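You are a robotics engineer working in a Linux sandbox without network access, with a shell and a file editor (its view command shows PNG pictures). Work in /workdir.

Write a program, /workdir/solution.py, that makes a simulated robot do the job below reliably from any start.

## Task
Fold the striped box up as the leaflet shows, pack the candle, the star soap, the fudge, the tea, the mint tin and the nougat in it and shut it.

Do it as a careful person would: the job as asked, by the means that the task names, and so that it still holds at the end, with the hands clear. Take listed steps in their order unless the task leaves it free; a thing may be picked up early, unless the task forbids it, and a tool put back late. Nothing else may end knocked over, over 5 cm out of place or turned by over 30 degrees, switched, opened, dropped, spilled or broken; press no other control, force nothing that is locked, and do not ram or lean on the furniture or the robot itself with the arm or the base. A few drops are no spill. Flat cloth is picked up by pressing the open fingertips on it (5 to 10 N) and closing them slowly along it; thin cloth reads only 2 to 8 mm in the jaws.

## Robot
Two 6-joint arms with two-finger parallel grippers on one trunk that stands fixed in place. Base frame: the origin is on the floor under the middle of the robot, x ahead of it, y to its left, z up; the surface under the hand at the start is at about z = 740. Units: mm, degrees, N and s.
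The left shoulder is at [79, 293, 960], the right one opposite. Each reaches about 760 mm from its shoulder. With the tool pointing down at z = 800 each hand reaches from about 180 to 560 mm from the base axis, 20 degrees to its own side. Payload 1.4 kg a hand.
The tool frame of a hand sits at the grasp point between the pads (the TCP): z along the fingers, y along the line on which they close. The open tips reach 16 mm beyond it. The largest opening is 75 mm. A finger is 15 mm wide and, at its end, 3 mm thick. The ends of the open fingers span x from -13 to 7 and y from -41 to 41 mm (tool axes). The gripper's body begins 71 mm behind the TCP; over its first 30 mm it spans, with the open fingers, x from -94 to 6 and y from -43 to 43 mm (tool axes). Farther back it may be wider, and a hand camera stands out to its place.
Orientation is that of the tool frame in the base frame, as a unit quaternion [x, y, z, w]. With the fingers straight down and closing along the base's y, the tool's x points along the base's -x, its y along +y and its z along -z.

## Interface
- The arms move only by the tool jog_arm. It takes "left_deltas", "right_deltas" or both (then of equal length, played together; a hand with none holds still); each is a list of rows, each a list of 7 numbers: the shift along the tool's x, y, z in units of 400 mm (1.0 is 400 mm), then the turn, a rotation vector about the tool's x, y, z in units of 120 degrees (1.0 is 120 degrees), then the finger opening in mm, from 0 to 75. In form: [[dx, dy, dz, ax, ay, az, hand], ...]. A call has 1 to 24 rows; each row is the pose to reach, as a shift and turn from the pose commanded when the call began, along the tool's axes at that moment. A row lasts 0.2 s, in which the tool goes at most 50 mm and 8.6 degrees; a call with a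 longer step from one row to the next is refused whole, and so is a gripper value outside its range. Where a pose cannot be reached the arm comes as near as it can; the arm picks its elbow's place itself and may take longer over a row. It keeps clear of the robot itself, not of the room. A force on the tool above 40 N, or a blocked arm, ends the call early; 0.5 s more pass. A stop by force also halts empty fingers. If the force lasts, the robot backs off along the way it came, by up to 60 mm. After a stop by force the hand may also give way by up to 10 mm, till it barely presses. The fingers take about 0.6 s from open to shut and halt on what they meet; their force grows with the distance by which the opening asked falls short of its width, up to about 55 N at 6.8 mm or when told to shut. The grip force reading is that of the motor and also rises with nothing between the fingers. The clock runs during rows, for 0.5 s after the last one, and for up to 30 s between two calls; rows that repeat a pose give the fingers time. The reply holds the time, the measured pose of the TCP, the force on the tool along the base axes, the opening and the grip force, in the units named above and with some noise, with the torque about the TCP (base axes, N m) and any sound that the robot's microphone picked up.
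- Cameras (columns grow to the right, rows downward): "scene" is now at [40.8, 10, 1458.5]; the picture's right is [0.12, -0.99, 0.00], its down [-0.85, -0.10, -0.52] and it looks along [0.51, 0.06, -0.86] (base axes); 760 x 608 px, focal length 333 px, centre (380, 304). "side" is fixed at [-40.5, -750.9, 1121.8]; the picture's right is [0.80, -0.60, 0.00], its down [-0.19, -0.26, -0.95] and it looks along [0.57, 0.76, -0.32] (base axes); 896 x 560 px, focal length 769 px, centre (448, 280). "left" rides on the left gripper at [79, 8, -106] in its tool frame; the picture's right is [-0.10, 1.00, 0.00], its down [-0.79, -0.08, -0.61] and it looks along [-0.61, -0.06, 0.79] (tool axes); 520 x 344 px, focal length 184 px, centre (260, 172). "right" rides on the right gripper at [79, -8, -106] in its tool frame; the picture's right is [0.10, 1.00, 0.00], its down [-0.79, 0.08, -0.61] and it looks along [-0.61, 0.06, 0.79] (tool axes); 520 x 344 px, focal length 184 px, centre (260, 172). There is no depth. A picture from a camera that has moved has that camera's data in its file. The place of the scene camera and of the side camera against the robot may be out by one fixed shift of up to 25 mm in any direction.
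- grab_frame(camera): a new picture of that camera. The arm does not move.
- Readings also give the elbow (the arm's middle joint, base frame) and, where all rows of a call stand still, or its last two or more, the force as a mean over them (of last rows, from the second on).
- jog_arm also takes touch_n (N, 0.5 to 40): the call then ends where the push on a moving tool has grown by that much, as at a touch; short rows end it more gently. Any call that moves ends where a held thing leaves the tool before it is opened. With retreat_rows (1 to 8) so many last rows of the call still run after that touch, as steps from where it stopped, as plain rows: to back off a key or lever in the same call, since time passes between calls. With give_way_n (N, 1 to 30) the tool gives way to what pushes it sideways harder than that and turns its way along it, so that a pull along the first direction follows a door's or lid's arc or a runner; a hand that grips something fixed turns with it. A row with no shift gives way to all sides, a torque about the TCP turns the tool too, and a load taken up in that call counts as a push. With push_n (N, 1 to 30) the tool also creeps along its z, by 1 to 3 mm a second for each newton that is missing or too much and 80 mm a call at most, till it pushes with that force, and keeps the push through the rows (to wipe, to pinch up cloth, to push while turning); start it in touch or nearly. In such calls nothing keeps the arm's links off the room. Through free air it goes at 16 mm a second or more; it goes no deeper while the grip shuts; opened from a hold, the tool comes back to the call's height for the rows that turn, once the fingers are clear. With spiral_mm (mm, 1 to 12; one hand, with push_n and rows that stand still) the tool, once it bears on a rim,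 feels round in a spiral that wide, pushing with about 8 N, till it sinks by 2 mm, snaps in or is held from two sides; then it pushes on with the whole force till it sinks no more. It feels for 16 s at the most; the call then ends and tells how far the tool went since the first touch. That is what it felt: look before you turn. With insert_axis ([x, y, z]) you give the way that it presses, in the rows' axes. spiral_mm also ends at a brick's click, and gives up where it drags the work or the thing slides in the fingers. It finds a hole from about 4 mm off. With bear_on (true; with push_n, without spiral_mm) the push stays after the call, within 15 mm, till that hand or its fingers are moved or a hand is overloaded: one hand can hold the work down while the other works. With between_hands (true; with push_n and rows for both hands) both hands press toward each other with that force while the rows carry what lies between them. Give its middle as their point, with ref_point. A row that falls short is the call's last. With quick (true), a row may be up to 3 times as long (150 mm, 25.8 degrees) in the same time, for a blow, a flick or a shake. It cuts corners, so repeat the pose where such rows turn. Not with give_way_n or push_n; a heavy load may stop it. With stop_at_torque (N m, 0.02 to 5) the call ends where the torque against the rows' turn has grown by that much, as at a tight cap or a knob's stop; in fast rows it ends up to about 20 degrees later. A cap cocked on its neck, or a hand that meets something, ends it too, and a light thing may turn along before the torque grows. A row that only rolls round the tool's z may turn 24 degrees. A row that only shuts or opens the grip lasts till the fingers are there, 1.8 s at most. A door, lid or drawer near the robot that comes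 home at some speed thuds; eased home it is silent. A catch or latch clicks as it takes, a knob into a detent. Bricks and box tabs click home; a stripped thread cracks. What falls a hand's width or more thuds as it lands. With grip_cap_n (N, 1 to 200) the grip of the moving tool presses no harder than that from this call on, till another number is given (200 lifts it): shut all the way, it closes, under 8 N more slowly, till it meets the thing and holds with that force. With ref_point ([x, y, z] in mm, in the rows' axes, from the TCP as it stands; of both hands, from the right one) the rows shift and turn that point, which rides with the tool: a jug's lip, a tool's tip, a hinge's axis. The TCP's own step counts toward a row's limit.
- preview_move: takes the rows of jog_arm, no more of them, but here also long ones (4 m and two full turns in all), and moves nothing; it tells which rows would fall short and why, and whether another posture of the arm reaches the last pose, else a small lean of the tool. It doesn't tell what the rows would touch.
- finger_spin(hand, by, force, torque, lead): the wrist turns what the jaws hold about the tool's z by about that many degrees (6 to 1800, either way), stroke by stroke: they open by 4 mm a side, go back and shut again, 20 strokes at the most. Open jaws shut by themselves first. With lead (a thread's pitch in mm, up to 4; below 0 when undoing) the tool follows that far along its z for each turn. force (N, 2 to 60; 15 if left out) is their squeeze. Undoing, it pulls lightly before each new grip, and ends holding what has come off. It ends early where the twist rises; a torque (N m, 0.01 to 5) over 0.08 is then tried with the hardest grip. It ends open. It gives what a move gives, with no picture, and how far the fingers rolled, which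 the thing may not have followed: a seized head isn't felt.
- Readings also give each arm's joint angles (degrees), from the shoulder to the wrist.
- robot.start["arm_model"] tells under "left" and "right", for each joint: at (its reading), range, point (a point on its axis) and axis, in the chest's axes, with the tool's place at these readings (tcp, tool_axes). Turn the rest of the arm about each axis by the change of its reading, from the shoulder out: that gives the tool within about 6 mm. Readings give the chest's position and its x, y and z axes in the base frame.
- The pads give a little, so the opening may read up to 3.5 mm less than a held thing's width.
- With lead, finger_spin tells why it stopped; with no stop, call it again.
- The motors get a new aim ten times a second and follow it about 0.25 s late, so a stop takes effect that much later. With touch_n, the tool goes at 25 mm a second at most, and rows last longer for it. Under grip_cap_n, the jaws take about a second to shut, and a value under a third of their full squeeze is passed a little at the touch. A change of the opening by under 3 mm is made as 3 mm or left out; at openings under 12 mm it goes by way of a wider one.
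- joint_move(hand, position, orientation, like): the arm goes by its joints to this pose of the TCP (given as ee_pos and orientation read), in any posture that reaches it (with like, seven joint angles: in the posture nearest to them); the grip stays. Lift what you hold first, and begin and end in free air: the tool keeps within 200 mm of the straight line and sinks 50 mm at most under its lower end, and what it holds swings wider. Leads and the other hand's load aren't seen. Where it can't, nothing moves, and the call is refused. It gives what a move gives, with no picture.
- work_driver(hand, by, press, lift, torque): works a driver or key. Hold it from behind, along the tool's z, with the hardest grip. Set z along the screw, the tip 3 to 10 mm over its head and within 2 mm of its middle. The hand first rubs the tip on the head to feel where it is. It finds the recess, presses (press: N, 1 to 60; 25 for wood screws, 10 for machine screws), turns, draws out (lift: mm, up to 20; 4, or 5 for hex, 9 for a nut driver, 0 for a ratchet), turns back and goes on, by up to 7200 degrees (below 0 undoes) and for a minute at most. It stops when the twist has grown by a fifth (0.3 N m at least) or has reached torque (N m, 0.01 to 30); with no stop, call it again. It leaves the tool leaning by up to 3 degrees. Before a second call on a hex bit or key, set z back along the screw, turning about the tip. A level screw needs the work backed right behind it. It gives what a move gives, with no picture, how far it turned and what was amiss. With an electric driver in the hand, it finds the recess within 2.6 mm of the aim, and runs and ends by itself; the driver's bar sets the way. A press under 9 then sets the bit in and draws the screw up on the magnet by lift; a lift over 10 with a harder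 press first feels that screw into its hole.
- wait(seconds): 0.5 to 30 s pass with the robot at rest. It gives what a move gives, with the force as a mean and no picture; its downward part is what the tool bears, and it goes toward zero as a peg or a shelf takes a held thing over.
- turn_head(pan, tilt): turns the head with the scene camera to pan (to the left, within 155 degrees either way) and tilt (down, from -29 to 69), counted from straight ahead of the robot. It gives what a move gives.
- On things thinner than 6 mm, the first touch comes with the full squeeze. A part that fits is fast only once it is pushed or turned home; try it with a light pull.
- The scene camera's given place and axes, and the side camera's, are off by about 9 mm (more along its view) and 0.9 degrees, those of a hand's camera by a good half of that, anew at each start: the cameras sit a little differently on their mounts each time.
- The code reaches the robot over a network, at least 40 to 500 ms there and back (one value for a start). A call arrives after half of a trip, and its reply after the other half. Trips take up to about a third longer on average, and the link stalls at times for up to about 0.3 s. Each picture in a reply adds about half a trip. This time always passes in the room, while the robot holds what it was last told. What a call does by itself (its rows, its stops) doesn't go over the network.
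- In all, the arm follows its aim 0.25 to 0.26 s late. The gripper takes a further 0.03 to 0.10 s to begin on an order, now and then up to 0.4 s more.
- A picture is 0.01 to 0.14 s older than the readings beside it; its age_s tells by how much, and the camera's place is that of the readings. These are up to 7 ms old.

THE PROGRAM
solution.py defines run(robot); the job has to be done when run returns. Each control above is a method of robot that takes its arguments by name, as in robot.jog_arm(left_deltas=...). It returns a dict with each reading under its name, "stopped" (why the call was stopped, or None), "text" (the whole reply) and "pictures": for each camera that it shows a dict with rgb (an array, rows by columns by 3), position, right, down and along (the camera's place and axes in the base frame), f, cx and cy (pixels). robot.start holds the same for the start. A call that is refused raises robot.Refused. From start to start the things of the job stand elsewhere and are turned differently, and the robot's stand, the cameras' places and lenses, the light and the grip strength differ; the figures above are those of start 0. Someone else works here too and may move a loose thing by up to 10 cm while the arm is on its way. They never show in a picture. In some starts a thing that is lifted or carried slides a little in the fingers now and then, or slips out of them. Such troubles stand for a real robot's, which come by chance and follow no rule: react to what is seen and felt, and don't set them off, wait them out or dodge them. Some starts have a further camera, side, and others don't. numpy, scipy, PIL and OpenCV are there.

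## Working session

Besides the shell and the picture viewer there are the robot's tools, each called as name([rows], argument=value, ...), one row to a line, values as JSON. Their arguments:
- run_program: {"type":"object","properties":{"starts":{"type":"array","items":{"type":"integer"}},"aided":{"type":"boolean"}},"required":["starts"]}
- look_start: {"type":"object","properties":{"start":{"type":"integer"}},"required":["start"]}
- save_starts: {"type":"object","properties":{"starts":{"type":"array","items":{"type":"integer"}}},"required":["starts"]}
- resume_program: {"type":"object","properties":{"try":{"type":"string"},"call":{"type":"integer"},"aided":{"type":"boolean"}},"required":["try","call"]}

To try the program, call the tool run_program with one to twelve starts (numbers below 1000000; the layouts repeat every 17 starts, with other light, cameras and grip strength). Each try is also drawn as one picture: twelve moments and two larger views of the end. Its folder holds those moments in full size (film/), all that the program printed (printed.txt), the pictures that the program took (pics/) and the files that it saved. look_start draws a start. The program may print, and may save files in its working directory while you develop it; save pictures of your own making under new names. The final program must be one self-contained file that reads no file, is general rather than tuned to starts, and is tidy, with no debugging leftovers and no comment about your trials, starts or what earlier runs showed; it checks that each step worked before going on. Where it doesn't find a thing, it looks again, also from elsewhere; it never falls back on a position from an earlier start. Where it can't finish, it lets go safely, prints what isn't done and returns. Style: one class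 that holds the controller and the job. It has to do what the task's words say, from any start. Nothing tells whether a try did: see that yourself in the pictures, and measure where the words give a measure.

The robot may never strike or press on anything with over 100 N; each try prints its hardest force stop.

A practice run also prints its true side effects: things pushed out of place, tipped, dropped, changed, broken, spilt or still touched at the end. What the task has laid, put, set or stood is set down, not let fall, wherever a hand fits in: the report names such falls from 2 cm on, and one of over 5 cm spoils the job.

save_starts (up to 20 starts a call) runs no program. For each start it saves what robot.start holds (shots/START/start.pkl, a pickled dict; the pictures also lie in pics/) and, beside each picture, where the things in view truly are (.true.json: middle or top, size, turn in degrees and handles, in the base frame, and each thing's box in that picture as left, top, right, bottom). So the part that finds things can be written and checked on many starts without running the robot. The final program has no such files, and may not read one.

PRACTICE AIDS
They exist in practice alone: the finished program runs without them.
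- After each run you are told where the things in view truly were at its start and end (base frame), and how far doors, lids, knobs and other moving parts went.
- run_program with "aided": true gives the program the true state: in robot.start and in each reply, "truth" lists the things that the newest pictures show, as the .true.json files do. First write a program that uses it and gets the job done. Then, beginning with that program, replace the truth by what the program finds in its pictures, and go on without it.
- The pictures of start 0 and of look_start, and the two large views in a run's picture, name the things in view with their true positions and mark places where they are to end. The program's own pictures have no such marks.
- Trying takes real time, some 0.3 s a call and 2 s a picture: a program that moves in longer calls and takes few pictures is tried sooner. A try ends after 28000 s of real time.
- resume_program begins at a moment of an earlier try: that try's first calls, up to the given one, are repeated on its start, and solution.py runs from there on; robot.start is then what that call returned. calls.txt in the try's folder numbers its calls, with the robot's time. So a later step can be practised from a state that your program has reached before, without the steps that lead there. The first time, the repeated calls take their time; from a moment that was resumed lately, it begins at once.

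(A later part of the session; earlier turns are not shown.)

run_program(starts=[17,19,23,24,26,27,28,29,30,31,32,33], aided=true)

```text
start 17: the program ran to its end; ended at 1490 s after 694 calls; force stops 1, the hardest at 40 N; side effects: none; picture: runs/073_start17/film.png
truly, at the start (base frame, mm): striped box middle [513.0, -133.0, 741.0], turned 169.0 degrees; candle middle [398.0, 156.0, 760.0], turned 40.0 degrees; striped box inside top [513.0, -134.0, 742.0], turned 169.0 degrees; star soap middle [454.0, 198.0, 758.0], turned 27.0 degrees; fudge middle [445.0, 91.0, 760.0], turned 123.0 degrees; tea middle [501.0, 131.0, 760.0], turned 42.0 degrees; mint tin middle [491.0, 26.0, 760.0], turned 24.0 degrees; nougat middle [548.0, 66.0, 760.0], turned 130.0 degrees; striped box right side middle [398.0, -111.0, 741.0], turned to 0.0 degrees (shut 90.0, open 0.0); striped box right front ear middle [417.0, -16.0, 741.0], turned to -0.0 degrees (shut 90.0, open 0.0); treats board middle [473.0, 111.0, 746.0], turned 36.0 degrees; striped box right back ear middle [381.0, -204.0, 741.0], turned to 0.0 degrees (shut 90.0, open 0.0); striped box front wall middle [532.0, -39.0, 741.0], turned to -0.0 degrees (shut 90.0, open 0.0); striped box right lid wing middle [372.0, -300.0, 741.0], turned to 0.0 degrees (shut 90.0, open 0.0); striped box back wall middle [495.0, -227.0, 741.0], turned to 0.0 degrees (shut 90.0, open 0.0); striped box wall top middle [537.0, -11.0, 741.0], turned to -0.0 degrees (shut 90.0, open 0.0)
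truly, at the end (base frame, mm): striped box middle [381.0, -108.0, 741.0], turned 174.0 degrees; candle middle [420.0, -133.0, 752.0], turned -11.0 degrees; striped box inside top [380.0, -109.0, 742.0], turned 174.0 degrees; star soap middle [333.0, -128.0, 751.0], turned -41.0 degrees; fudge middle [377.0, -136.0, 751.0], turned 85.0 degrees; tea middle [423.0, -88.0, 752.0], turned -5.0 degrees; mint tin middle [338.0, -79.0, 751.0], turned -14.0 degrees; nougat middle [381.0, -84.0, 751.0], turned 85.0 degrees; striped box lid middle [380.0, -111.0, 790.0], turned to 92.3 degrees (shut 90.0, open 0.0); striped box wall top middle [387.0, -41.0, 793.0], turned to 87.8 degrees (shut 90.0, open 0.0); striped box right lid wing middle [293.0, -100.0, 770.0], turned to 88.1 degrees (shut 90.0, open 0.0); striped box right side middle [290.0, -99.0, 767.0], turned to 89.4 degrees (shut 90.0, open 0.0); striped box inner wall middle [387.0, -44.0, 768.0], turned to 91.4 degrees (shut 90.0, open 0.0); striped box right front ear middle [325.0, -35.0, 767.0], turned to 89.6 degrees (shut 90.0, open 0.0); striped box lid flap middle [387.0, -46.0, 765.0], turned to 88.0 degrees (shut 90.0, open 0.0); striped box right back ear middle [311.0, -169.0, 767.0], turned to 89.8 degrees (shut 90.0, open 0.0)
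truly, parts that move: striped box right side turns from 90 (shut) to 0 (open) degrees: 0 at the start, 0 to 145.4 on the way, 89.4 at the end; striped box right front ear turns from 90 (shut) to 0 (open) degrees: -0 at the start, -9.6 to 152.5 on the way, 89.6 at the end; striped box right back ear turns from 90 (shut) to 0 (open) degrees: 0 at the start, -9.9 to 152.5 on the way, 89.8 at the end; striped box front wall turns from 90 (shut) to 0 (open) degrees: -0 at the start, -0.5 to 91.9 on the way, 89.5 at the end; striped box right lid wing turns from 90 (shut) to 0 (open) degrees: 0 at the start, -0.1 to 153.5 on the way, 88.1 at the end; striped box back wall turns from 90 (shut) to 0 (open) degrees: 0 at the start, -0.4 to 90.5 on the way, 90.3 at the end; striped box wall top turns from 90 (shut) to 0 (open) degrees: -0 at the start, -1.1 to 91.8 on the way, 87.8 at the end; striped box inner wall turns from 90 (shut) to 0 (open) degrees: -0 at the start, -0 to 130.5 on the way, 91.4 at the end

start 19: the program ran to its end; ended at 1480 s after 615 calls; force stops 1, the hardest at 40 N; side effects: none; picture: runs/073_start19/film.png
truly, at the start (base frame, mm): striped box middle [506.0, -108.0, 741.0], turned 166.0 degrees; candle middle [463.0, 82.0, 761.0], turned 158.0 degrees; striped box inside top [506.0, -109.0, 742.0], turned 166.0 degrees; star soap middle [399.0, 111.0, 760.0], turned 145.0 degrees; fudge middle [498.0, 154.0, 760.0], turned -119.0 degrees; tea middle [435.0, 184.0, 760.0], turned 160.0 degrees; mint tin middle [533.0, 225.0, 759.0], turned 142.0 degrees; nougat middle [470.0, 256.0, 758.0], turned -112.0 degrees; striped box right side middle [393.0, -80.0, 741.0], turned to 0.0 degrees (shut 90.0, open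 0.0); treats board middle [467.0, 169.0, 746.0], turned 154.0 degrees; striped box right back ear middle [370.0, -172.0, 741.0], turned to 0.0 degrees (shut 90.0, open 0.0); striped box right front ear middle [416.0, 14.0, 741.0], turned to 0.1 degrees (shut 90.0, open 0.0); striped box right lid wing middle [356.0, -267.0, 741.0], turned to 0.0 degrees (shut 90.0, open 0.0); striped box back wall middle [483.0, -201.0, 741.0], turned to 0.0 degrees (shut 90.0, open 0.0); striped box front wall middle [530.0, -15.0, 741.0], turned to -0.1 degrees (shut 90.0, open 0.0); striped box inner wall middle [543.0, 40.0, 741.0], turned to -0.0 degrees (shut 90.0, open 0.0)
truly, at the end (base frame, mm): striped box middle [404.0, -84.0, 741.0], turned 177.0 degrees; candle middle [442.0, -111.0, 752.0], turned 113.0 degrees; striped box inside top [404.0, -85.0, 742.0], turned 177.0 degrees; star soap middle [348.0, -110.0, 751.0], turned 101.0 degrees; fudge middle [398.0, -118.0, 751.0], turned -93.0 degrees; tea middle [448.0, -64.0, 752.0], turned 87.0 degrees; mint tin middle [360.0, -55.0, 751.0], turned 87.0 degrees; nougat middle [402.0, -61.0, 751.0], turned -93.0 degrees; striped box lid middle [404.0, -89.0, 794.0], turned to 91.2 degrees (shut 90.0, open 0.0); striped box wall top middle [408.0, -16.0, 793.0], turned to 87.7 degrees (shut 90.0, open 0.0); striped box right lid wing middle [316.0, -80.0, 774.0], turned to 88.0 degrees (shut 90.0, open 0.0); striped box lid flap middle [407.0, -22.0, 774.0], turned to 88.5 degrees (shut 90.0, open 0.0); striped box right side middle [313.0, -78.0, 767.0], turned to 89.5 degrees (shut 90.0, open 0.0); striped box inner wall middle [408.0, -19.0, 768.0], turned to 91.5 degrees (shut 90.0, open 0.0); striped box right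 front ear middle [346.0, -13.0, 767.0], turned to 89.6 degrees (shut 90.0, open 0.0); striped box right back ear middle [337.0, -147.0, 767.0], turned to 89.5 degrees (shut 90.0, open 0.0)
truly, parts that move: striped box right side turns from 90 (shut) to 0 (open) degrees: 0 at the start, 0 to 149.6 on the way, 89.5 at the end; striped box right back ear turns from 90 (shut) to 0 (open) degrees: 0 at the start, -20.6 to 152.5 on the way, 89.5 at the end; striped box right front ear turns from 90 (shut) to 0 (open) degrees: 0.1 at the start, -20.2 to 152.8 on the way, 89.6 at the end; striped box right lid wing turns from 90 (shut) to 0 (open) degrees: 0 at the start, 0 to 154.3 on the way, 88 at the end; striped box back wall turns from 90 (shut) to 0 (open) degrees: 0 at the start, -1 to 90.5 on the way, 87.6 at the end; striped box front wall turns from 90 (shut) to 0 (open) degrees: -0.1 at the start, -2.4 to 90.5 on the way, 89.5 at the end; striped box inner wall turns from 90 (shut) to 0 (open) degrees: -0 at the start, -0.1 to 127.2 on the way, 91.5 at the end; striped box wall top turns from 90 (shut) to 0 (open) degrees: -0 at the start, -1.2 to 92.8 on the way, 87.7 at the end

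start 23: the program ran to its end; ended at 918 s after 459 calls; force stops 0; side effects: none; picture: runs/073_start23/film.png
truly, at the start (base frame, mm): striped box middle [351.0, -183.0, 741.0], turned -153.0 degrees; candle middle [536.0, 56.0, 759.0], turned -154.0 degrees; striped box inside top [351.0, -185.0, 742.0], turned -153.0 degrees; star soap middle [471.0, 28.0, 758.0], turned -167.0 degrees; fudge middle [505.0, 130.0, 758.0], turned -71.0 degrees; tea middle [441.0, 104.0, 759.0], turned -152.0 degrees; mint tin middle [475.0, 204.0, 758.0], turned -170.0 degrees; nougat middle [410.0, 178.0, 758.0], turned -64.0 degrees; striped box front wall middle [307.0, -98.0, 741.0], turned to -0.0 degrees (shut 90.0, open 0.0); striped box wall top middle [294.0, -73.0, 741.0], turned to -0.0 degrees (shut 90.0, open 0.0); striped box inner wall middle [281.0, -49.0, 741.0], turned to -0.0 degrees (shut 90.0, open 0.0); striped box left front ear middle [410.0, -44.0, 741.0], turned to -0.0 degrees (shut 90.0, open 0.0); striped box right front ear middle [203.0, -152.0, 741.0], turned to -0.0 degrees (shut 90.0, open 0.0); striped box left side middle [455.0, -129.0, 741.0], turned to -0.0 degrees (shut 90.0, open 0.0); treats board middle [473.0, 117.0, 744.0], turned -158.0 degrees; striped box right side middle [247.0, -237.0, 741.0], turned to 0.0 degrees (shut 90.0, open 0.0)
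truly, at the end (base frame, mm): striped box middle [313.0, -171.0, 741.0], turned 102.0 degrees; candle middle [536.0, 56.0, 759.0], turned -154.0 degrees; striped box inside top [312.0, -171.0, 742.0], turned 102.0 degrees; star soap middle [471.0, 28.0, 758.0], turned -167.0 degrees; fudge middle [505.0, 130.0, 758.0], turned -71.0 degrees; tea middle [441.0, 104.0, 759.0], turned -152.0 degrees; mint tin middle [475.0, 204.0, 758.0], turned -170.0 degrees; nougat middle [410.0, 178.0, 758.0], turned -64.0 degrees; striped box inner wall middle [389.0, -154.0, 796.0], turned to 77.7 degrees (shut 90.0, open 0.0); striped box wall top middle [412.0, -149.0, 785.0], turned to 30.7 degrees (shut 90.0, open 0.0); striped box right side middle [293.0, -80.0, 767.0], turned to 85.9 degrees (shut 90.0, open 0.0); striped box right front ear middle [368.0, -94.0, 769.0], turned to 84.8 degrees (shut 90.0, open 0.0); striped box front wall middle [397.0, -153.0, 762.0], turned to 52.1 degrees (shut 90.0, open 0.0); striped box left front ear middle [394.0, -219.0, 770.0], turned to 84.7 degrees (shut 90.0, open 0.0); striped box left side middle [332.0, -262.0, 768.0], turned to 85.1 degrees (shut 90.0, open 0.0); striped box right back ear middle [200.0, -97.0, 767.0], turned to -4.9 degrees (shut 90.0, open 0.0)
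truly, parts that move: striped box front wall turns from 90 (shut) to 0 (open) degrees: -0 at the start, -1.1 to 90.5 on the way, 52.1 at the end; striped box wall top turns from 90 (shut) to 0 (open) degrees: -0 at the start, -0.5 to 54.9 on the way, 30.7 at the end; striped box inner wall turns from 90 (shut) to 0 (open) degrees: -0 at the start, -0 to 138.1 on the way, 77.7 at the end; striped box left front ear turns from 90 (shut) to 0 (open) degrees: -0 at the start, -14.8 to 152.9 on the way, 84.7 at the end; striped box right front ear turns from 90 (shut) to 0 (open) degrees: -0 at the start, -18.2 to 152.6 on the way, 84.8 at the end; striped box left side turns from 90 (shut) to 0 (open) degrees: -0 at the start, -0 to 147.9 on the way, 85.1 at the end; striped box right side turns from 90 (shut) to 0 (open) degrees: 0 at the start, 0 to 149 on the way, 85.9 at the end; striped box back wall turns from 90 (shut) to 0 (open) degrees: -0 at the start, -1.1 to 0.3 on the way, -0.8 at the end

start 24: the program ran to its end; ended at 1369 s after 672 calls; force stops 0; side effects: none; picture: runs/073_start24/film.png
truly, at the start (base frame, mm): striped box middle [445.0, -248.0, 741.0], turned 142.0 degrees; candle middle [501.0, 60.0, 759.0], turned -128.0 degrees; striped box inside top [444.0, -249.0, 742.0], turned 142.0 degrees; star soap middle [456.0, 6.0, 758.0], turned -141.0 degrees; fudge middle [441.0, 113.0, 758.0], turned -45.0 degrees; tea middle [395.0, 61.0, 759.0], turned -126.0 degrees; mint tin middle [382.0, 166.0, 758.0], turned -144.0 degrees; nougat middle [335.0, 114.0, 758.0], turned -38.0 degrees; striped box right side middle [352.0, -176.0, 741.0], turned to 0.0 degrees (shut 90.0, open 0.0); striped box right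 front ear middle [412.0, -100.0, 741.0], turned to -0.0 degrees (shut 90.0, open 0.0); striped box right back ear middle [295.0, -252.0, 741.0], turned to 0.0 degrees (shut 90.0, open 0.0); treats board middle [418.0, 87.0, 744.0], turned -132.0 degrees; striped box front wall middle [503.0, -172.0, 741.0], turned to -0.0 degrees (shut 90.0, open 0.0); striped box back wall middle [386.0, -324.0, 741.0], turned to -0.0 degrees (shut 90.0, open 0.0); striped box right lid wing middle [243.0, -334.0, 741.0], turned to 0.0 degrees (shut 90.0, open 0.0); striped box wall top middle [521.0, -150.0, 741.0], turned to -0.0 degrees (shut 90.0, open 0.0)
truly, at the end (base frame, mm): striped box middle [357.0, -130.0, 741.0], turned 178.0 degrees; candle middle [395.0, -162.0, 752.0], turned -159.0 degrees; striped box inside top [356.0, -131.0, 742.0], turned 178.0 degrees; star soap middle [309.0, -163.0, 751.0], turned 176.0 degrees; fudge middle [351.0, -161.0, 751.0], turned -91.0 degrees; tea middle [397.0, -109.0, 752.0], turned 180.0 degrees; mint tin middle [310.0, -104.0, 751.0], turned 176.0 degrees; nougat middle [352.0, -106.0, 751.0], turned -91.0 degrees; striped box lid middle [356.0, -133.0, 790.0], turned to 92.3 degrees (shut 90.0, open 0.0); striped box wall top middle [359.0, -63.0, 793.0], turned to 85.0 degrees (shut 90.0, open 0.0); striped box right lid wing middle [268.0, -128.0, 770.0], turned to 88.0 degrees (shut 90.0, open 0.0); striped box right side middle [265.0, -127.0, 767.0], turned to 89.4 degrees (shut 90.0, open 0.0); striped box inner wall middle [359.0, -65.0, 768.0], turned to 94.2 degrees (shut 90.0, open 0.0); striped box right front ear middle [297.0, -61.0, 767.0], turned to 89.6 degrees (shut 90.0, open 0.0); striped box lid flap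 middle [358.0, -68.0, 765.0], turned to 87.9 degrees (shut 90.0, open 0.0); striped box front wall middle [359.0, -60.0, 767.0], turned to 89.5 degrees (shut 90.0, open 0.0)
truly, parts that move: striped box right side turns from 90 (shut) to 0 (open) degrees: 0 at the start, 0 to 147.5 on the way, 89.4 at the end; striped box right front ear turns from 90 (shut) to 0 (open) degrees: -0 at the start, -13.9 to 151.8 on the way, 89.6 at the end; striped box right back ear turns from 90 (shut) to 0 (open) degrees: 0 at the start, -14.2 to 151.5 on the way, 89.8 at the end; striped box front wall turns from 90 (shut) to 0 (open) degrees: -0 at the start, -0.3 to 92.6 on the way, 89.5 at the end; striped box back wall turns from 90 (shut) to 0 (open) degrees: -0 at the start, -1.6 to 90.5 on the way, 90.3 at the end; striped box right lid wing turns from 90 (shut) to 0 (open) degrees: 0 at the start, 0 to 154.3 on the way, 88 at the end; striped box wall top turns from 90 (shut) to 0 (open) degrees: -0 at the start, -1.1 to 90.6 on the way, 85 at the end; striped box lid flap turns from 90 (shut) to 0 (open) degrees: 0 at the start, -2.1 to 136.2 on the way, 87.9 at the end

start 26: the program ran to its end; ended at 1447 s after 720 calls; force stops 0; side effects: none; picture: runs/073_start26/film.png
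truly, at the start (base frame, mm): striped box middle [375.0, -199.0, 741.0], turned 161.0 degrees; candle middle [336.0, 97.0, 759.0], turned 101.0 degrees; striped box inside top [374.0, -200.0, 742.0], turned 161.0 degrees; star soap middle [325.0, 167.0, 758.0], turned 88.0 degrees; fudge middle [415.0, 107.0, 758.0], turned -176.0 degrees; tea middle [407.0, 176.0, 759.0], turned 103.0 degrees; mint tin middle [494.0, 116.0, 758.0], turned 85.0 degrees; nougat middle [486.0, 186.0, 758.0], turned -169.0 degrees; striped box right side middle [264.0, -162.0, 741.0], turned to -0.0 degrees (shut 90.0, open 0.0); striped box right front ear middle [295.0, -71.0, 741.0], turned to -0.0 degrees (shut 90.0, open 0.0); striped box front wall middle [405.0, -109.0, 741.0], turned to -0.0 degrees (shut 90.0, open 0.0); striped box wall top middle [415.0, -82.0, 741.0], turned to -0.0 degrees (shut 90.0, open 0.0); striped box inner wall middle [423.0, -55.0, 741.0], turned to 0.0 degrees (shut 90.0, open 0.0); striped box right back ear middle [234.0, -252.0, 741.0], turned to 0.0 degrees (shut 90.0, open 0.0); striped box back wall middle [344.0, -290.0, 741.0], turned to -0.0 degrees (shut 90.0, open 0.0); striped box left side middle [486.0, -237.0, 741.0], turned to -0.0 degrees (shut 90.0, open 0.0)
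truly, at the end (base frame, mm): striped box middle [402.0, -52.0, 741.0], turned 174.0 degrees; candle middle [442.0, -79.0, 752.0], turned 62.0 degrees; striped box inside top [401.0, -53.0, 742.0], turned 174.0 degrees; star soap middle [354.0, -72.0, 751.0], turned 30.0 degrees; fudge middle [399.0, -76.0, 751.0], turned 83.0 degrees; tea middle [447.0, -30.0, 752.0], turned 84.0 degrees; mint tin middle [362.0, -19.0, 751.0], turned 36.0 degrees; nougat middle [404.0, -22.0, 751.0], turned 84.0 degrees; striped box lid middle [401.0, -57.0, 790.0], turned to 94.8 degrees (shut 90.0, open 0.0); striped box wall top middle [409.0, 15.0, 793.0], turned to 87.5 degrees (shut 90.0, open 0.0); striped box right lid wing middle [314.0, -45.0, 770.0], turned to 88.0 degrees (shut 90.0, open 0.0); striped box right side middle [311.0, -41.0, 767.0], turned to 89.1 degrees (shut 90.0, open 0.0); striped box right front ear middle [347.0, 22.0, 767.0], turned to 89.6 degrees (shut 90.0, open 0.0); striped box inner wall middle [409.0, 13.0, 768.0], turned to 91.7 degrees (shut 90.0, open 0.0); striped box lid flap middle [408.0, 9.0, 765.0], turned to 85.1 degrees (shut 90.0, open 0.0); striped box front wall middle [409.0, 18.0, 767.0], turned to 89.5 degrees (shut 90.0, open 0.0)
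truly, parts that move: striped box right side turns from 90 (shut) to 0 (open) degrees: -0 at the start, -0 to 145.8 on the way, 89.1 at the end; striped box right front ear turns from 90 (shut) to 0 (open) degrees: -0 at the start, -10.4 to 152.7 on the way, 89.6 at the end; striped box front wall turns from 90 (shut) to 0 (open) degrees: -0 at the start, -1 to 90.5 on the way, 89.5 at the end; striped box wall top turns from 90 (shut) to 0 (open) degrees: -0 at the start, -0.8 to 93.2 on the way, 87.5 at the end; striped box inner wall turns from 90 (shut) to 0 (open) degrees: 0 at the start, -0.1 to 127 on the way, 91.7 at the end; striped box right back ear turns from 90 (shut) to 0 (open) degrees: 0 at the start, -11.8 to 0.1 on the way, -8.3 at the end; striped box back wall turns from 90 (shut) to 0 (open) degrees: -0 at the start, -0.8 to 87.9 on the way, 87.8 at the end; striped box left side turns from 90 (shut) to 0 (open) degrees: -0 at the start, -0 to 148.2 on the way, 89.2 at the end

start 27: the program ran to its end; ended at 604 s after 356 calls; force stops 1, the hardest at 44 N; side effects: none; picture: runs/073_start27/film.png
truly, at the start (base frame, mm): striped box middle [390.0, -81.0, 741.0], turned -157.0 degrees; candle middle [294.0, 248.0, 760.0], turned 37.0 degrees; striped box inside top [391.0, -82.0, 742.0], turned -157.0 degrees; star soap middle [352.0, 289.0, 758.0], turned 24.0 degrees; fudge middle [338.0, 182.0, 760.0], turned 120.0 degrees; tea middle [396.0, 220.0, 760.0], turned 39.0 degrees; mint tin middle [381.0, 115.0, 760.0], turned 21.0 degrees; nougat middle [440.0, 153.0, 760.0], turned 127.0 degrees; striped box right front ear middle [245.0, -39.0, 741.0], turned to -0.0 degrees (shut 90.0, open 0.0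); striped box wall top middle [341.0, 33.0, 741.0], turned to 0.0 degrees (shut 90.0, open 0.0); striped box front wall middle [352.0, 7.0, 741.0], turned to -0.1 degrees (shut 90.0, open 0.0); striped box inner wall middle [330.0, 59.0, 741.0], turned to 0.0 degrees (shut 90.0, open 0.0); treats board middle [367.0, 200.0, 746.0], turned 33.0 degrees; striped box right side middle [283.0, -127.0, 741.0], turned to -0.0 degrees (shut 90.0, open 0.0); striped box left front ear middle [459.0, 54.0, 741.0], turned to -0.0 degrees (shut 90.0, open 0.0); striped box right back ear middle [321.0, -214.0, 741.0], turned to -0.0 degrees (shut 90.0, open 0.0)
truly, at the end (base frame, mm): striped box middle [366.0, -199.0, 741.0], turned -153.0 degrees; candle middle [294.0, 248.0, 759.0], turned 37.0 degrees; striped box inside top [367.0, -200.0, 742.0], turned -153.0 degrees; star soap middle [352.0, 289.0, 758.0], turned 24.0 degrees; fudge middle [338.0, 182.0, 758.0], turned 120.0 degrees; tea middle [396.0, 220.0, 759.0], turned 39.0 degrees; mint tin middle [381.0, 115.0, 758.0], turned 21.0 degrees; nougat middle [440.0, 153.0, 758.0], turned 127.0 degrees; striped box right side middle [262.0, -251.0, 746.0], turned to 12.2 degrees (shut 90.0, open 0.0); striped box right front ear middle [219.0, -165.0, 747.0], turned to 0.2 degrees (shut 90.0, open 0.0); striped box right back ear middle [305.0, -336.0, 747.0], turned to 0.3 degrees (shut 90.0, open 0.0); striped box front wall middle [323.0, -113.0, 741.0], turned to 0.1 degrees (shut 90.0, open 0.0); striped box back wall middle [409.0, -285.0, 741.0], turned to 0.2 degrees (shut 90.0, open 0.0); striped box wall top middle [311.0, -88.0, 741.0], turned to 0.0 degrees (shut 90.0, open 0.0); striped box left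 side middle [458.0, -153.0, 765.0], turned to 64.5 degrees (shut 90.0, open 0.0); striped box inner wall middle [298.0, -63.0, 741.0], turned to -0.1 degrees (shut 90.0, open 0.0)
truly, parts that move: striped box right front ear turns from 90 (shut) to 0 (open) degrees: -0 at the start, -0 to 0.4 on the way, 0.2 at the end; striped box wall top turns from 90 (shut) to 0 (open) degrees: 0 at the start, 0 to 0.1 on the way, 0 at the end; striped box front wall turns from 90 (shut) to 0 (open) degrees: -0.1 at the start, -0.1 to 0.3 on the way, 0.1 at the end; striped box inner wall turns from 90 (shut) to 0 (open) degrees: 0 at the start, -0.1 to 0 on the way, -0.1 at the end; striped box right side turns from 90 (shut) to 0 (open) degrees: -0 at the start, -0 to 22.2 on the way, 12.2 at the end; striped box left front ear turns from 90 (shut) to 0 (open) degrees: -0 at the start, -0 to 0.4 on the way, 0.2 at the end; striped box right back ear turns from 90 (shut) to 0 (open) degrees: -0 at the start, -0 to 0.4 on the way, 0.3 at the end; striped box right lid wing turns from 90 (shut) to 0 (open) degrees: -0 at the start, -0 to 0.1 on the way, 0.1 at the end

start 28: the program ran to its end; ended at 1240 s after 631 calls; force stops 1, the hardest at 40 N; side effects: none; picture: runs/073_start28/film.png
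truly, at the start (base frame, mm): striped box middle [440.0, -150.0, 741.0], turned -149.0 degrees; candle middle [499.0, 144.0, 759.0], turned -100.0 degrees; striped box inside top [441.0, -151.0, 742.0], turned -149.0 degrees; star soap middle [484.0, 75.0, 758.0], turned -113.0 degrees; fudge middle [422.0, 163.0, 758.0], turned -17.0 degrees; tea middle [404.0, 96.0, 759.0], turned -98.0 degrees; mint tin middle [344.0, 183.0, 758.0], turned -116.0 degrees; nougat middle [327.0, 116.0, 758.0], turned -10.0 degrees; striped box right front ear middle [291.0, -126.0, 741.0], turned to -0.0 degrees (shut 90.0, open 0.0); treats board middle [413.0, 130.0, 744.0], turned -104.0 degrees; striped box wall top middle [377.0, -43.0, 741.0], turned to -0.0 degrees (shut 90.0, open 0.0); striped box front wall middle [392.0, -68.0, 741.0], turned to -0.0 degrees (shut 90.0, open 0.0); striped box inner wall middle [363.0, -19.0, 741.0], turned to -0.0 degrees (shut 90.0, open 0.0); striped box right side middle [339.0, -210.0, 741.0], turned to -0.0 degrees (shut 90.0, open 0.0); striped box left front ear middle [492.0, -8.0, 741.0], turned to -0.0 degrees (shut 90.0, open 0.0); striped box right back ear middle [388.0, -291.0, 741.0], turned to 0.0 degrees (shut 90.0, open 0.0)
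truly, at the end (base frame, mm): striped box middle [400.0, -86.0, 741.0], turned 177.0 degrees; candle middle [441.0, -114.0, 752.0], turned -147.0 degrees; striped box inside top [400.0, -87.0, 742.0], turned 177.0 degrees; star soap middle [352.0, -111.0, 751.0], turned 175.0 degrees; fudge middle [398.0, -114.0, 751.0], turned -93.0 degrees; tea middle [445.0, -63.0, 752.0], turned -94.0 degrees; mint tin middle [359.0, -56.0, 751.0], turned -161.0 degrees; nougat middle [404.0, -56.0, 751.0], turned -93.0 degrees; striped box lid middle [400.0, -89.0, 790.0], turned to 92.2 degrees (shut 90.0, open 0.0); striped box wall top middle [404.0, -18.0, 793.0], turned to 91.4 degrees (shut 90.0, open 0.0); striped box right lid wing middle [312.0, -81.0, 770.0], turned to 88.1 degrees (shut 90.0, open 0.0); striped box right side middle [309.0, -81.0, 767.0], turned to 89.6 degrees (shut 90.0, open 0.0); striped box inner wall middle [404.0, -21.0, 767.0], turned to 87.8 degrees (shut 90.0, open 0.0); striped box right front ear middle [342.0, -15.0, 767.0], turned to 89.6 degrees (shut 90.0, open 0.0); striped box lid flap middle [404.0, -23.0, 766.0], turned to 88.1 degrees (shut 90.0, open 0.0); striped box front wall middle [404.0, -16.0, 767.0], turned to 89.5 degrees (shut 90.0, open 0.0)
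truly, parts that move: striped box right front ear turns from 90 (shut) to 0 (open) degrees: -0 at the start, -10 to 151.7 on the way, 89.6 at the end; striped box wall top turns from 90 (shut) to 0 (open) degrees: -0 at the start, -1 to 96.4 on the way, 91.4 at the end; striped box front wall turns from 90 (shut) to 0 (open) degrees: -0 at the start, -0.3 to 90.8 on the way, 89.5 at the end; striped box inner wall turns from 90 (shut) to 0 (open) degrees: -0 at the start, -0.1 to 126.8 on the way, 87.8 at the end; striped box right side turns from 90 (shut) to 0 (open) degrees: -0 at the start, -0 to 145.6 on the way, 89.6 at the end; striped box left front ear turns from 90 (shut) to 0 (open) degrees: -0 at the start, -8.4 to 152.9 on the way, 89.6 at the end; striped box right back ear turns from 90 (shut) to 0 (open) degrees: 0 at the start, -10.3 to 153.4 on the way, 89.7 at the end; striped box left side turns from 90 (shut) to 0 (open) degrees: -0 at the start, -0 to 144.8 on the way, 89.5 at the end

start 29: the program ran to its end; ended at 1688 s after 737 calls; force stops 1, the hardest at 49 N; side effects: none; picture: runs/073_start29/film.png
truly, at the start (base frame, mm): striped box middle [349.0, -191.0, 741.0], turned 172.0 degrees; candle middle [415.0, 218.0, 759.0], turned 26.0 degrees; striped box inside top [349.0, -192.0, 742.0], turned 172.0 degrees; star soap middle [479.0, 246.0, 758.0], turned 13.0 degrees; fudge middle [444.0, 144.0, 758.0], turned 109.0 degrees; tea middle [510.0, 170.0, 759.0], turned 28.0 degrees; mint tin middle [474.0, 70.0, 758.0], turned 10.0 degrees; nougat middle [539.0, 96.0, 758.0], turned 116.0 degrees; striped box front wall middle [363.0, -96.0, 741.0], turned to -0.0 degrees (shut 90.0, open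 0.0); striped box wall top middle [367.0, -68.0, 741.0], turned to -0.0 degrees (shut 90.0, open 0.0); striped box inner wall middle [371.0, -40.0, 741.0], turned to -0.0 degrees (shut 90.0, open 0.0); striped box right front ear middle [248.0, -78.0, 741.0], turned to -0.0 degrees (shut 90.0, open 0.0); striped box right side middle [233.0, -173.0, 741.0], turned to -0.0 degrees (shut 90.0, open 0.0); striped box left front ear middle [479.0, -112.0, 741.0], turned to -0.0 degrees (shut 90.0, open 0.0); striped box left side middle [465.0, -208.0, 741.0], turned to -0.0 degrees (shut 90.0, open 0.0); striped box back wall middle [335.0, -285.0, 741.0], turned to -0.0 degrees (shut 90.0, open 0.0)
truly, at the end (base frame, mm): striped box middle [394.0, -97.0, 741.0], turned 175.0 degrees; candle middle [433.0, -124.0, 752.0], turned -37.0 degrees; striped box inside top [394.0, -99.0, 742.0], turned 175.0 degrees; star soap middle [347.0, -121.0, 751.0], turned -44.0 degrees; fudge middle [388.0, -128.0, 751.0], turned 85.0 degrees; tea middle [438.0, -79.0, 752.0], turned -4.0 degrees; mint tin middle [353.0, -68.0, 751.0], turned -24.0 degrees; nougat middle [396.0, -72.0, 751.0], turned 86.0 degrees; striped box lid middle [393.0, -103.0, 794.0], turned to 91.9 degrees (shut 90.0, open 0.0); striped box wall top middle [400.0, -30.0, 793.0], turned to 82.2 degrees (shut 90.0, open 0.0); striped box right lid wing middle [306.0, -92.0, 774.0], turned to 88.1 degrees (shut 90.0, open 0.0); striped box right side middle [303.0, -90.0, 767.0], turned to 89.4 degrees (shut 90.0, open 0.0); striped box lid flap middle [399.0, -36.0, 772.0], turned to 87.9 degrees (shut 90.0, open 0.0); striped box right front ear middle [338.0, -25.0, 767.0], turned to 89.6 degrees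 (shut 90.0, open 0.0); striped box inner wall middle [399.0, -33.0, 768.0], turned to 97.0 degrees (shut 90.0, open 0.0); striped box right back ear middle [325.0, -159.0, 767.0], turned to 89.5 degrees (shut 90.0, open 0.0)
truly, parts that move: striped box front wall turns from 90 (shut) to 0 (open) degrees: -0 at the start, -1.3 to 90.5 on the way, 89.5 at the end; striped box wall top turns from 90 (shut) to 0 (open) degrees: -0 at the start, -0.1 to 88.7 on the way, 82.2 at the end; striped box inner wall turns from 90 (shut) to 0 (open) degrees: -0 at the start, -0.1 to 130 on the way, 97 at the end; striped box right front ear turns from 90 (shut) to 0 (open) degrees: -0 at the start, -13.8 to 152.7 on the way, 89.6 at the end; striped box right side turns from 90 (shut) to 0 (open) degrees: -0 at the start, -0 to 147.4 on the way, 89.4 at the end; striped box left front ear turns from 90 (shut) to 0 (open) degrees: -0 at the start, -9.6 to 152.8 on the way, 89.6 at the end; striped box left side turns from 90 (shut) to 0 (open) degrees: -0 at the start, -0 to 145.4 on the way, 89.5 at the end; striped box back wall turns from 90 (shut) to 0 (open) degrees: -0 at the start, -1.2 to 90.5 on the way, 87.7 at the end

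start 30: the program ran to its end; ended at 1374 s after 660 calls; force stops 0; side effects: none; picture: runs/073_start30/film.png
truly, at the start (base frame, mm): striped box middle [333.0, -111.0, 741.0], turned 169.0 degrees; candle middle [284.0, 350.0, 759.0], turned -17.0 degrees; striped box inside top [333.0, -112.0, 742.0], turned 169.0 degrees; star soap middle [351.0, 327.0, 758.0], turned -30.0 degrees; fudge middle [255.0, 275.0, 758.0], turned 66.0 degrees; tea middle [321.0, 250.0, 759.0], turned -15.0 degrees; mint tin middle [227.0, 201.0, 758.0], turned -33.0 degrees; nougat middle [292.0, 176.0, 758.0], turned 73.0 degrees; striped box right front ear middle [238.0, 7.0, 741.0], turned to -0.0 degrees (shut 90.0, open 0.0); striped box wall top middle [358.0, 11.0, 741.0], turned to -0.0 degrees (shut 90.0, open 0.0); striped box inner wall middle [363.0, 38.0, 741.0], turned to -0.0 degrees (shut 90.0, open 0.0); striped box front wall middle [352.0, -17.0, 741.0], turned to -0.0 degrees (shut 90.0, open 0.0); striped box right side middle [218.0, -88.0, 741.0], turned to -0.0 degrees (shut 90.0, open 0.0); treats board middle [288.0, 263.0, 744.0], turned -21.0 degrees; striped box left front ear middle [467.0, -40.0, 741.0], turned to -0.0 degrees (shut 90.0, open 0.0); striped box right back ear middle [200.0, -181.0, 741.0], turned to 0.0 degrees (shut 90.0, open 0.0)
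truly, at the end (base frame, mm): striped box middle [358.0, -58.0, 741.0], turned -180.0 degrees; candle middle [399.0, -85.0, 752.0], turned -54.0 degrees; striped box inside top [358.0, -60.0, 742.0], turned -180.0 degrees; star soap middle [316.0, -87.0, 751.0], turned -106.0 degrees; fudge middle [357.0, -90.0, 751.0], turned -90.0 degrees; tea middle [401.0, -34.0, 752.0], turned -179.0 degrees; mint tin middle [312.0, -32.0, 751.0], turned -31.0 degrees; nougat middle [357.0, -31.0, 751.0], turned 89.0 degrees; striped box lid middle [358.0, -62.0, 791.0], turned to 92.5 degrees (shut 90.0, open 0.0); striped box wall top middle [357.0, 9.0, 793.0], turned to 93.0 degrees (shut 90.0, open 0.0); striped box right lid wing middle [270.0, -60.0, 771.0], turned to 88.0 degrees (shut 90.0, open 0.0); striped box right side middle [266.0, -59.0, 767.0], turned to 89.5 degrees (shut 90.0, open 0.0); striped box lid flap middle [357.0, 4.0, 766.0], turned to 87.6 degrees (shut 90.0, open 0.0); striped box inner wall middle [357.0, 6.0, 767.0], turned to 86.2 degrees (shut 90.0, open 0.0); striped box front wall middle [357.0, 11.0, 767.0], turned to 89.5 degrees (shut 90.0, open 0.0); striped box right back ear middle [295.0, -126.0, 767.0], turned to 89.6 degrees (shut 90.0, open 0.0)
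truly, parts that move: striped box right front ear turns from 90 (shut) to 0 (open) degrees: -0 at the start, -23.6 to 152.9 on the way, 89.6 at the end; striped box wall top turns from 90 (shut) to 0 (open) degrees: -0 at the start, -0.1 to 97.1 on the way, 93 at the end; striped box inner wall turns from 90 (shut) to 0 (open) degrees: -0 at the start, -0.1 to 132.2 on the way, 86.2 at the end; striped box front wall turns from 90 (shut) to 0 (open) degrees: -0 at the start, -2.3 to 90.5 on the way, 89.5 at the end; striped box right side turns from 90 (shut) to 0 (open) degrees: -0 at the start, -0 to 151.1 on the way, 89.5 at the end; striped box left front ear turns from 90 (shut) to 0 (open) degrees: -0 at the start, -8.2 to 153 on the way, 89.6 at the end; striped box right back ear turns from 90 (shut) to 0 (open) degrees: 0 at the start, -24 to 151.7 on the way, 89.6 at the end; striped box lid flap turns from 90 (shut) to 0 (open) degrees: 0 at the start, -5.3 to 135.7 on the way, 87.6 at the end

start 31: the program ran to its end; ended at 1585 s after 693 calls; force stops 0; side effects: none; picture: runs/073_start31/film.png
truly, at the start (base frame, mm): striped box middle [359.0, -146.0, 741.0], turned 141.0 degrees; candle middle [316.0, 202.0, 760.0], turned 43.0 degrees; striped box inside top [358.0, -147.0, 742.0], turned 141.0 degrees; star soap middle [369.0, 248.0, 758.0], turned 30.0 degrees; fudge middle [367.0, 140.0, 760.0], turned 126.0 degrees; tea middle [421.0, 185.0, 760.0], turned 45.0 degrees; mint tin middle [418.0, 79.0, 760.0], turned 27.0 degrees; nougat middle [472.0, 123.0, 759.0], turned 133.0 degrees; striped box right side middle [267.0, -73.0, 741.0], turned to 0.0 degrees (shut 90.0, open 0.0); striped box right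 front ear middle [328.0, 2.0, 741.0], turned to -0.0 degrees (shut 90.0, open 0.0); striped box front wall middle [418.0, -72.0, 741.0], turned to 0.0 degrees (shut 90.0, open 0.0); striped box wall top middle [436.0, -50.0, 741.0], turned to -0.1 degrees (shut 90.0, open 0.0); treats board middle [394.0, 162.0, 746.0], turned 39.0 degrees; striped box inner wall middle [454.0, -28.0, 741.0], turned to -0.0 degrees (shut 90.0, open 0.0); striped box right back ear middle [208.0, -147.0, 741.0], turned to 0.0 degrees (shut 90.0, open 0.0); striped box back wall middle [299.0, -221.0, 741.0], turned to 0.0 degrees (shut 90.0, open 0.0)
truly, at the end (base frame, mm): striped box middle [357.0, -79.0, 741.0], turned 178.0 degrees; candle middle [397.0, -105.0, 752.0], turned 4.0 degrees; striped box inside top [357.0, -80.0, 742.0], turned 178.0 degrees; star soap middle [312.0, -104.0, 751.0], turned -35.0 degrees; fudge middle [355.0, -108.0, 751.0], turned 88.0 degrees; tea middle [399.0, -57.0, 752.0], turned -1.0 degrees; mint tin middle [314.0, -51.0, 751.0], turned -12.0 degrees; nougat middle [357.0, -53.0, 751.0], turned 88.0 degrees; striped box lid middle [357.0, -84.0, 794.0], turned to 91.8 degrees (shut 90.0, open 0.0); striped box wall top middle [359.0, -11.0, 793.0], turned to 84.7 degrees (shut 90.0, open 0.0); striped box right lid wing middle [269.0, -77.0, 774.0], turned to 88.0 degrees (shut 90.0, open 0.0); striped box lid flap middle [359.0, -18.0, 772.0], turned to 88.0 degrees (shut 90.0, open 0.0); striped box right side middle [266.0, -75.0, 767.0], turned to 89.4 degrees (shut 90.0, open 0.0); striped box inner wall middle [359.0, -14.0, 768.0], turned to 94.4 degrees (shut 90.0, open 0.0); striped box right front ear middle [297.0, -9.0, 767.0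], turned to 89.6 degrees (shut 90.0, open 0.0); striped box front wall middle [359.0, -9.0, 767.0], turned to 89.5 degrees (shut 90.0, open 0.0)
truly, parts that move: striped box right side turns from 90 (shut) to 0 (open) degrees: 0 at the start, 0 to 148.3 on the way, 89.4 at the end; striped box right front ear turns from 90 (shut) to 0 (open) degrees: -0 at the start, -16.3 to 152.3 on the way, 89.6 at the end; striped box front wall turns from 90 (shut) to 0 (open) degrees: 0 at the start, -0.4 to 90.5 on the way, 89.5 at the end; striped box wall top turns from 90 (shut) to 0 (open) degrees: -0.1 at the start, -0.9 to 90.5 on the way, 84.7 at the end; striped box inner wall turns from 90 (shut) to 0 (open) degrees: -0 at the start, -0.1 to 127.1 on the way, 94.4 at the end; striped box right back ear turns from 90 (shut) to 0 (open) degrees: 0 at the start, -16.8 to 150.8 on the way, 89.5 at the end; striped box back wall turns from 90 (shut) to 0 (open) degrees: 0 at the start, -0.8 to 90.5 on the way, 87.7 at the end; striped box lid flap turns from 90 (shut) to 0 (open) degrees: 0 at the start, -4.7 to 136.2 on the way, 88 at the end

start 32: the program ran to its end; ended at 421 s after 159 calls; force stops 0; side effects: none; picture: runs/073_start32/film.png
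truly, at the start (base frame, mm): striped box middle [266.0, -249.0, 741.0], turned 173.0 degrees; candle middle [290.0, 169.0, 759.0], turned 19.0 degrees; striped box inside top [266.0, -250.0, 742.0], turned 173.0 degrees; star soap middle [358.0, 190.0, 758.0], turned 6.0 degrees; fudge middle [311.0, 92.0, 758.0], turned 102.0 degrees; tea middle [379.0, 110.0, 759.0], turned 21.0 degrees; mint tin middle [332.0, 15.0, 758.0], turned 3.0 degrees; nougat middle [400.0, 33.0, 758.0], turned 109.0 degrees; striped box left front ear middle [394.0, -167.0, 741.0], turned to -0.0 degrees (shut 90.0, open 0.0); striped box front wall middle [278.0, -154.0, 741.0], turned to -0.0 degrees (shut 90.0, open 0.0); striped box wall top middle [281.0, -126.0, 741.0], turned to -0.0 degrees (shut 90.0, open 0.0); striped box inner wall middle [284.0, -98.0, 741.0], turned to -0.0 degrees (shut 90.0, open 0.0); striped box left side middle [382.0, -263.0, 741.0], turned to -0.0 degrees (shut 90.0, open 0.0); folding leaflet middle [606.0, -130.0, 873.0], turned -78.0 degrees; treats board middle [345.0, 101.0, 744.0], turned 15.0 degrees; striped box left back ear middle [370.0, -357.0, 741.0], turned to 0.0 degrees (shut 90.0, open 0.0)
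truly, at the end (base frame, mm): striped box middle [270.0, -245.0, 741.0], turned 178.0 degrees; candle middle [290.0, 169.0, 759.0], turned 19.0 degrees; striped box inside top [270.0, -246.0, 742.0], turned 178.0 degrees; star soap middle [358.0, 190.0, 758.0], turned 6.0 degrees; fudge middle [311.0, 92.0, 758.0], turned 102.0 degrees; tea middle [379.0, 110.0, 759.0], turned 21.0 degrees; mint tin middle [332.0, 15.0, 758.0], turned 3.0 degrees; nougat middle [400.0, 33.0, 758.0], turned 109.0 degrees; striped box right side middle [153.0, -242.0, 741.0], turned to 0.1 degrees (shut 90.0, open 0.0); striped box front wall middle [272.0, -149.0, 741.0], turned to 0.1 degrees (shut 90.0, open 0.0); striped box back wall middle [267.0, -341.0, 741.0], turned to 0.0 degrees (shut 90.0, open 0.0); striped box left side middle [385.0, -248.0, 751.0], turned to 23.2 degrees (shut 90.0, open 0.0); striped box wall top middle [273.0, -121.0, 741.0], turned to -0.0 degrees (shut 90.0, open 0.0); striped box right front ear middle [156.0, -146.0, 741.0], turned to 0.2 degrees (shut 90.0, open 0.0); striped box right back ear middle [150.0, -337.0, 741.0], turned to 0.1 degrees (shut 90.0, open 0.0); striped box inner wall middle [274.0, -93.0, 741.0], turned to -0.0 degrees (shut 90.0, open 0.0)
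truly, parts that move: striped box left front ear turns from 90 (shut) to 0 (open) degrees: -0 at the start, -0 to -0 on the way, -0 at the end; striped box front wall turns from 90 (shut) to 0 (open) degrees: -0 at the start, -0 to 0.3 on the way, 0.1 at the end; striped box wall top turns from 90 (shut) to 0 (open) degrees: -0 at the start, -0.1 to -0 on the way, -0 at the end; striped box inner wall turns from 90 (shut) to 0 (open) degrees: -0 at the start, -0.1 to -0 on the way, -0 at the end; striped box left side turns from 90 (shut) to 0 (open) degrees: -0 at the start, -0 to 57.1 on the way, 23.2 at the end; striped box left back ear turns from 90 (shut) to 0 (open) degrees: 0 at the start, 0 to 0.1 on the way, 0.1 at the end; striped box right front ear turns from 90 (shut) to 0 (open) degrees: -0 at the start, -0 to 0.2 on the way, 0.2 at the end; striped box lid flap turns from 90 (shut) to 0 (open) degrees: 0 at the start, 0 to 0 on the way, 0 at the end

start 33: the program ran to its end; ended at 1133 s after 576 calls; force stops 0; side effects: treats lid is still touched; picture: runs/073_start33/film.png
truly, at the start (base frame, mm): striped box middle [325.0, -103.0, 741.0], turned 167.0 degrees; candle middle [388.0, 230.0, 759.0], turned -4.0 degrees; striped box inside top [325.0, -104.0, 742.0], turned 167.0 degrees; star soap middle [458.0, 222.0, 758.0], turned -17.0 degrees; fudge middle [378.0, 150.0, 760.0], turned 79.0 degrees; tea middle [447.0, 141.0, 760.0], turned -2.0 degrees; mint tin middle [367.0, 71.0, 760.0], turned -20.0 degrees; nougat middle [437.0, 62.0, 760.0], turned 86.0 degrees; striped box front wall middle [347.0, -10.0, 741.0], turned to -0.1 degrees (shut 90.0, open 0.0); striped box wall top middle [354.0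, 18.0, 741.0], turned to 0.0 degrees (shut 90.0, open 0.0); striped box right side middle [211.0, -76.0, 741.0], turned to 0.0 degrees (shut 90.0, open 0.0); treats board middle [413.0, 146.0, 746.0], turned -8.0 degrees; striped box inner wall middle [360.0, 45.0, 741.0], turned to 0.0 degrees (shut 90.0, open 0.0); striped box back wall middle [304.0, -196.0, 741.0], turned to 0.0 degrees (shut 90.0, open 0.0); striped box right front ear middle [234.0, 18.0, 741.0], turned to -0.0 degrees (shut 90.0, open 0.0); striped box left side middle [439.0, -130.0, 741.0], turned to -0.0 degrees (shut 90.0, open 0.0)
truly, at the end (base frame, mm): striped box middle [342.0, -124.0, 741.0], turned 114.0 degrees; candle middle [389.0, 229.0, 759.0], turned -3.0 degrees; striped box inside top [341.0, -124.0, 742.0], turned 114.0 degrees; star soap middle [459.0, 222.0, 758.0], turned -16.0 degrees; fudge middle [378.0, 151.0, 758.0], turned 80.0 degrees; tea middle [448.0, 141.0, 759.0], turned -1.0 degrees; mint tin middle [368.0, 71.0, 758.0], turned -19.0 degrees; nougat middle [438.0, 62.0, 758.0], turned 87.0 degrees; striped box right front ear middle [378.0, -40.0, 767.0], turned to 89.6 degrees (shut 90.0, open 0.0); striped box right side middle [304.0, -41.0, 767.0], turned to 90.3 degrees (shut 90.0, open 0.0); striped box wall top middle [403.0, -96.0, 793.0], turned to 84.0 degrees (shut 90.0, open 0.0); striped box inner wall middle [401.0, -97.0, 768.0], turned to 95.2 degrees (shut 90.0, open 0.0); striped box front wall middle [405.0, -95.0, 767.0], turned to 89.5 degrees (shut 90.0, open 0.0); striped box right back ear middle [254.0, -94.0, 767.0], turned to 88.0 degrees (shut 90.0, open 0.0); striped box right lid wing middle [188.0, -96.0, 849.0], turned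 to 85.7 degrees (shut 90.0, open 0.0); striped box lid flap middle [163.0, -204.0, 904.0], turned to -1.1 degrees (shut 90.0, open 0.0)
truly, parts that move: striped box front wall turns from 90 (shut) to 0 (open) degrees: -0.1 at the start, -0.6 to 90.5 on the way, 89.5 at the end; striped box wall top turns from 90 (shut) to 0 (open) degrees: 0 at the start, -0.9 to 93.3 on the way, 84 at the end; striped box right side turns from 90 (shut) to 0 (open) degrees: 0 at the start, 0 to 148.3 on the way, 90.3 at the end; striped box inner wall turns from 90 (shut) to 0 (open) degrees: 0 at the start, -0.1 to 126.1 on the way, 95.2 at the end; striped box back wall turns from 90 (shut) to 0 (open) degrees: 0 at the start, -1.5 to 58.8 on the way, 51.4 at the end; striped box right front ear turns from 90 (shut) to 0 (open) degrees: -0 at the start, -15.8 to 152 on the way, 89.6 at the end; striped box left side turns from 90 (shut) to 0 (open) degrees: -0 at the start, -0 to 148.6 on the way, 89.1 at the end; striped box left front ear turns from 90 (shut) to 0 (open) degrees: -0 at the start, -17.1 to 152.4 on the way, 89.6 at the end
```

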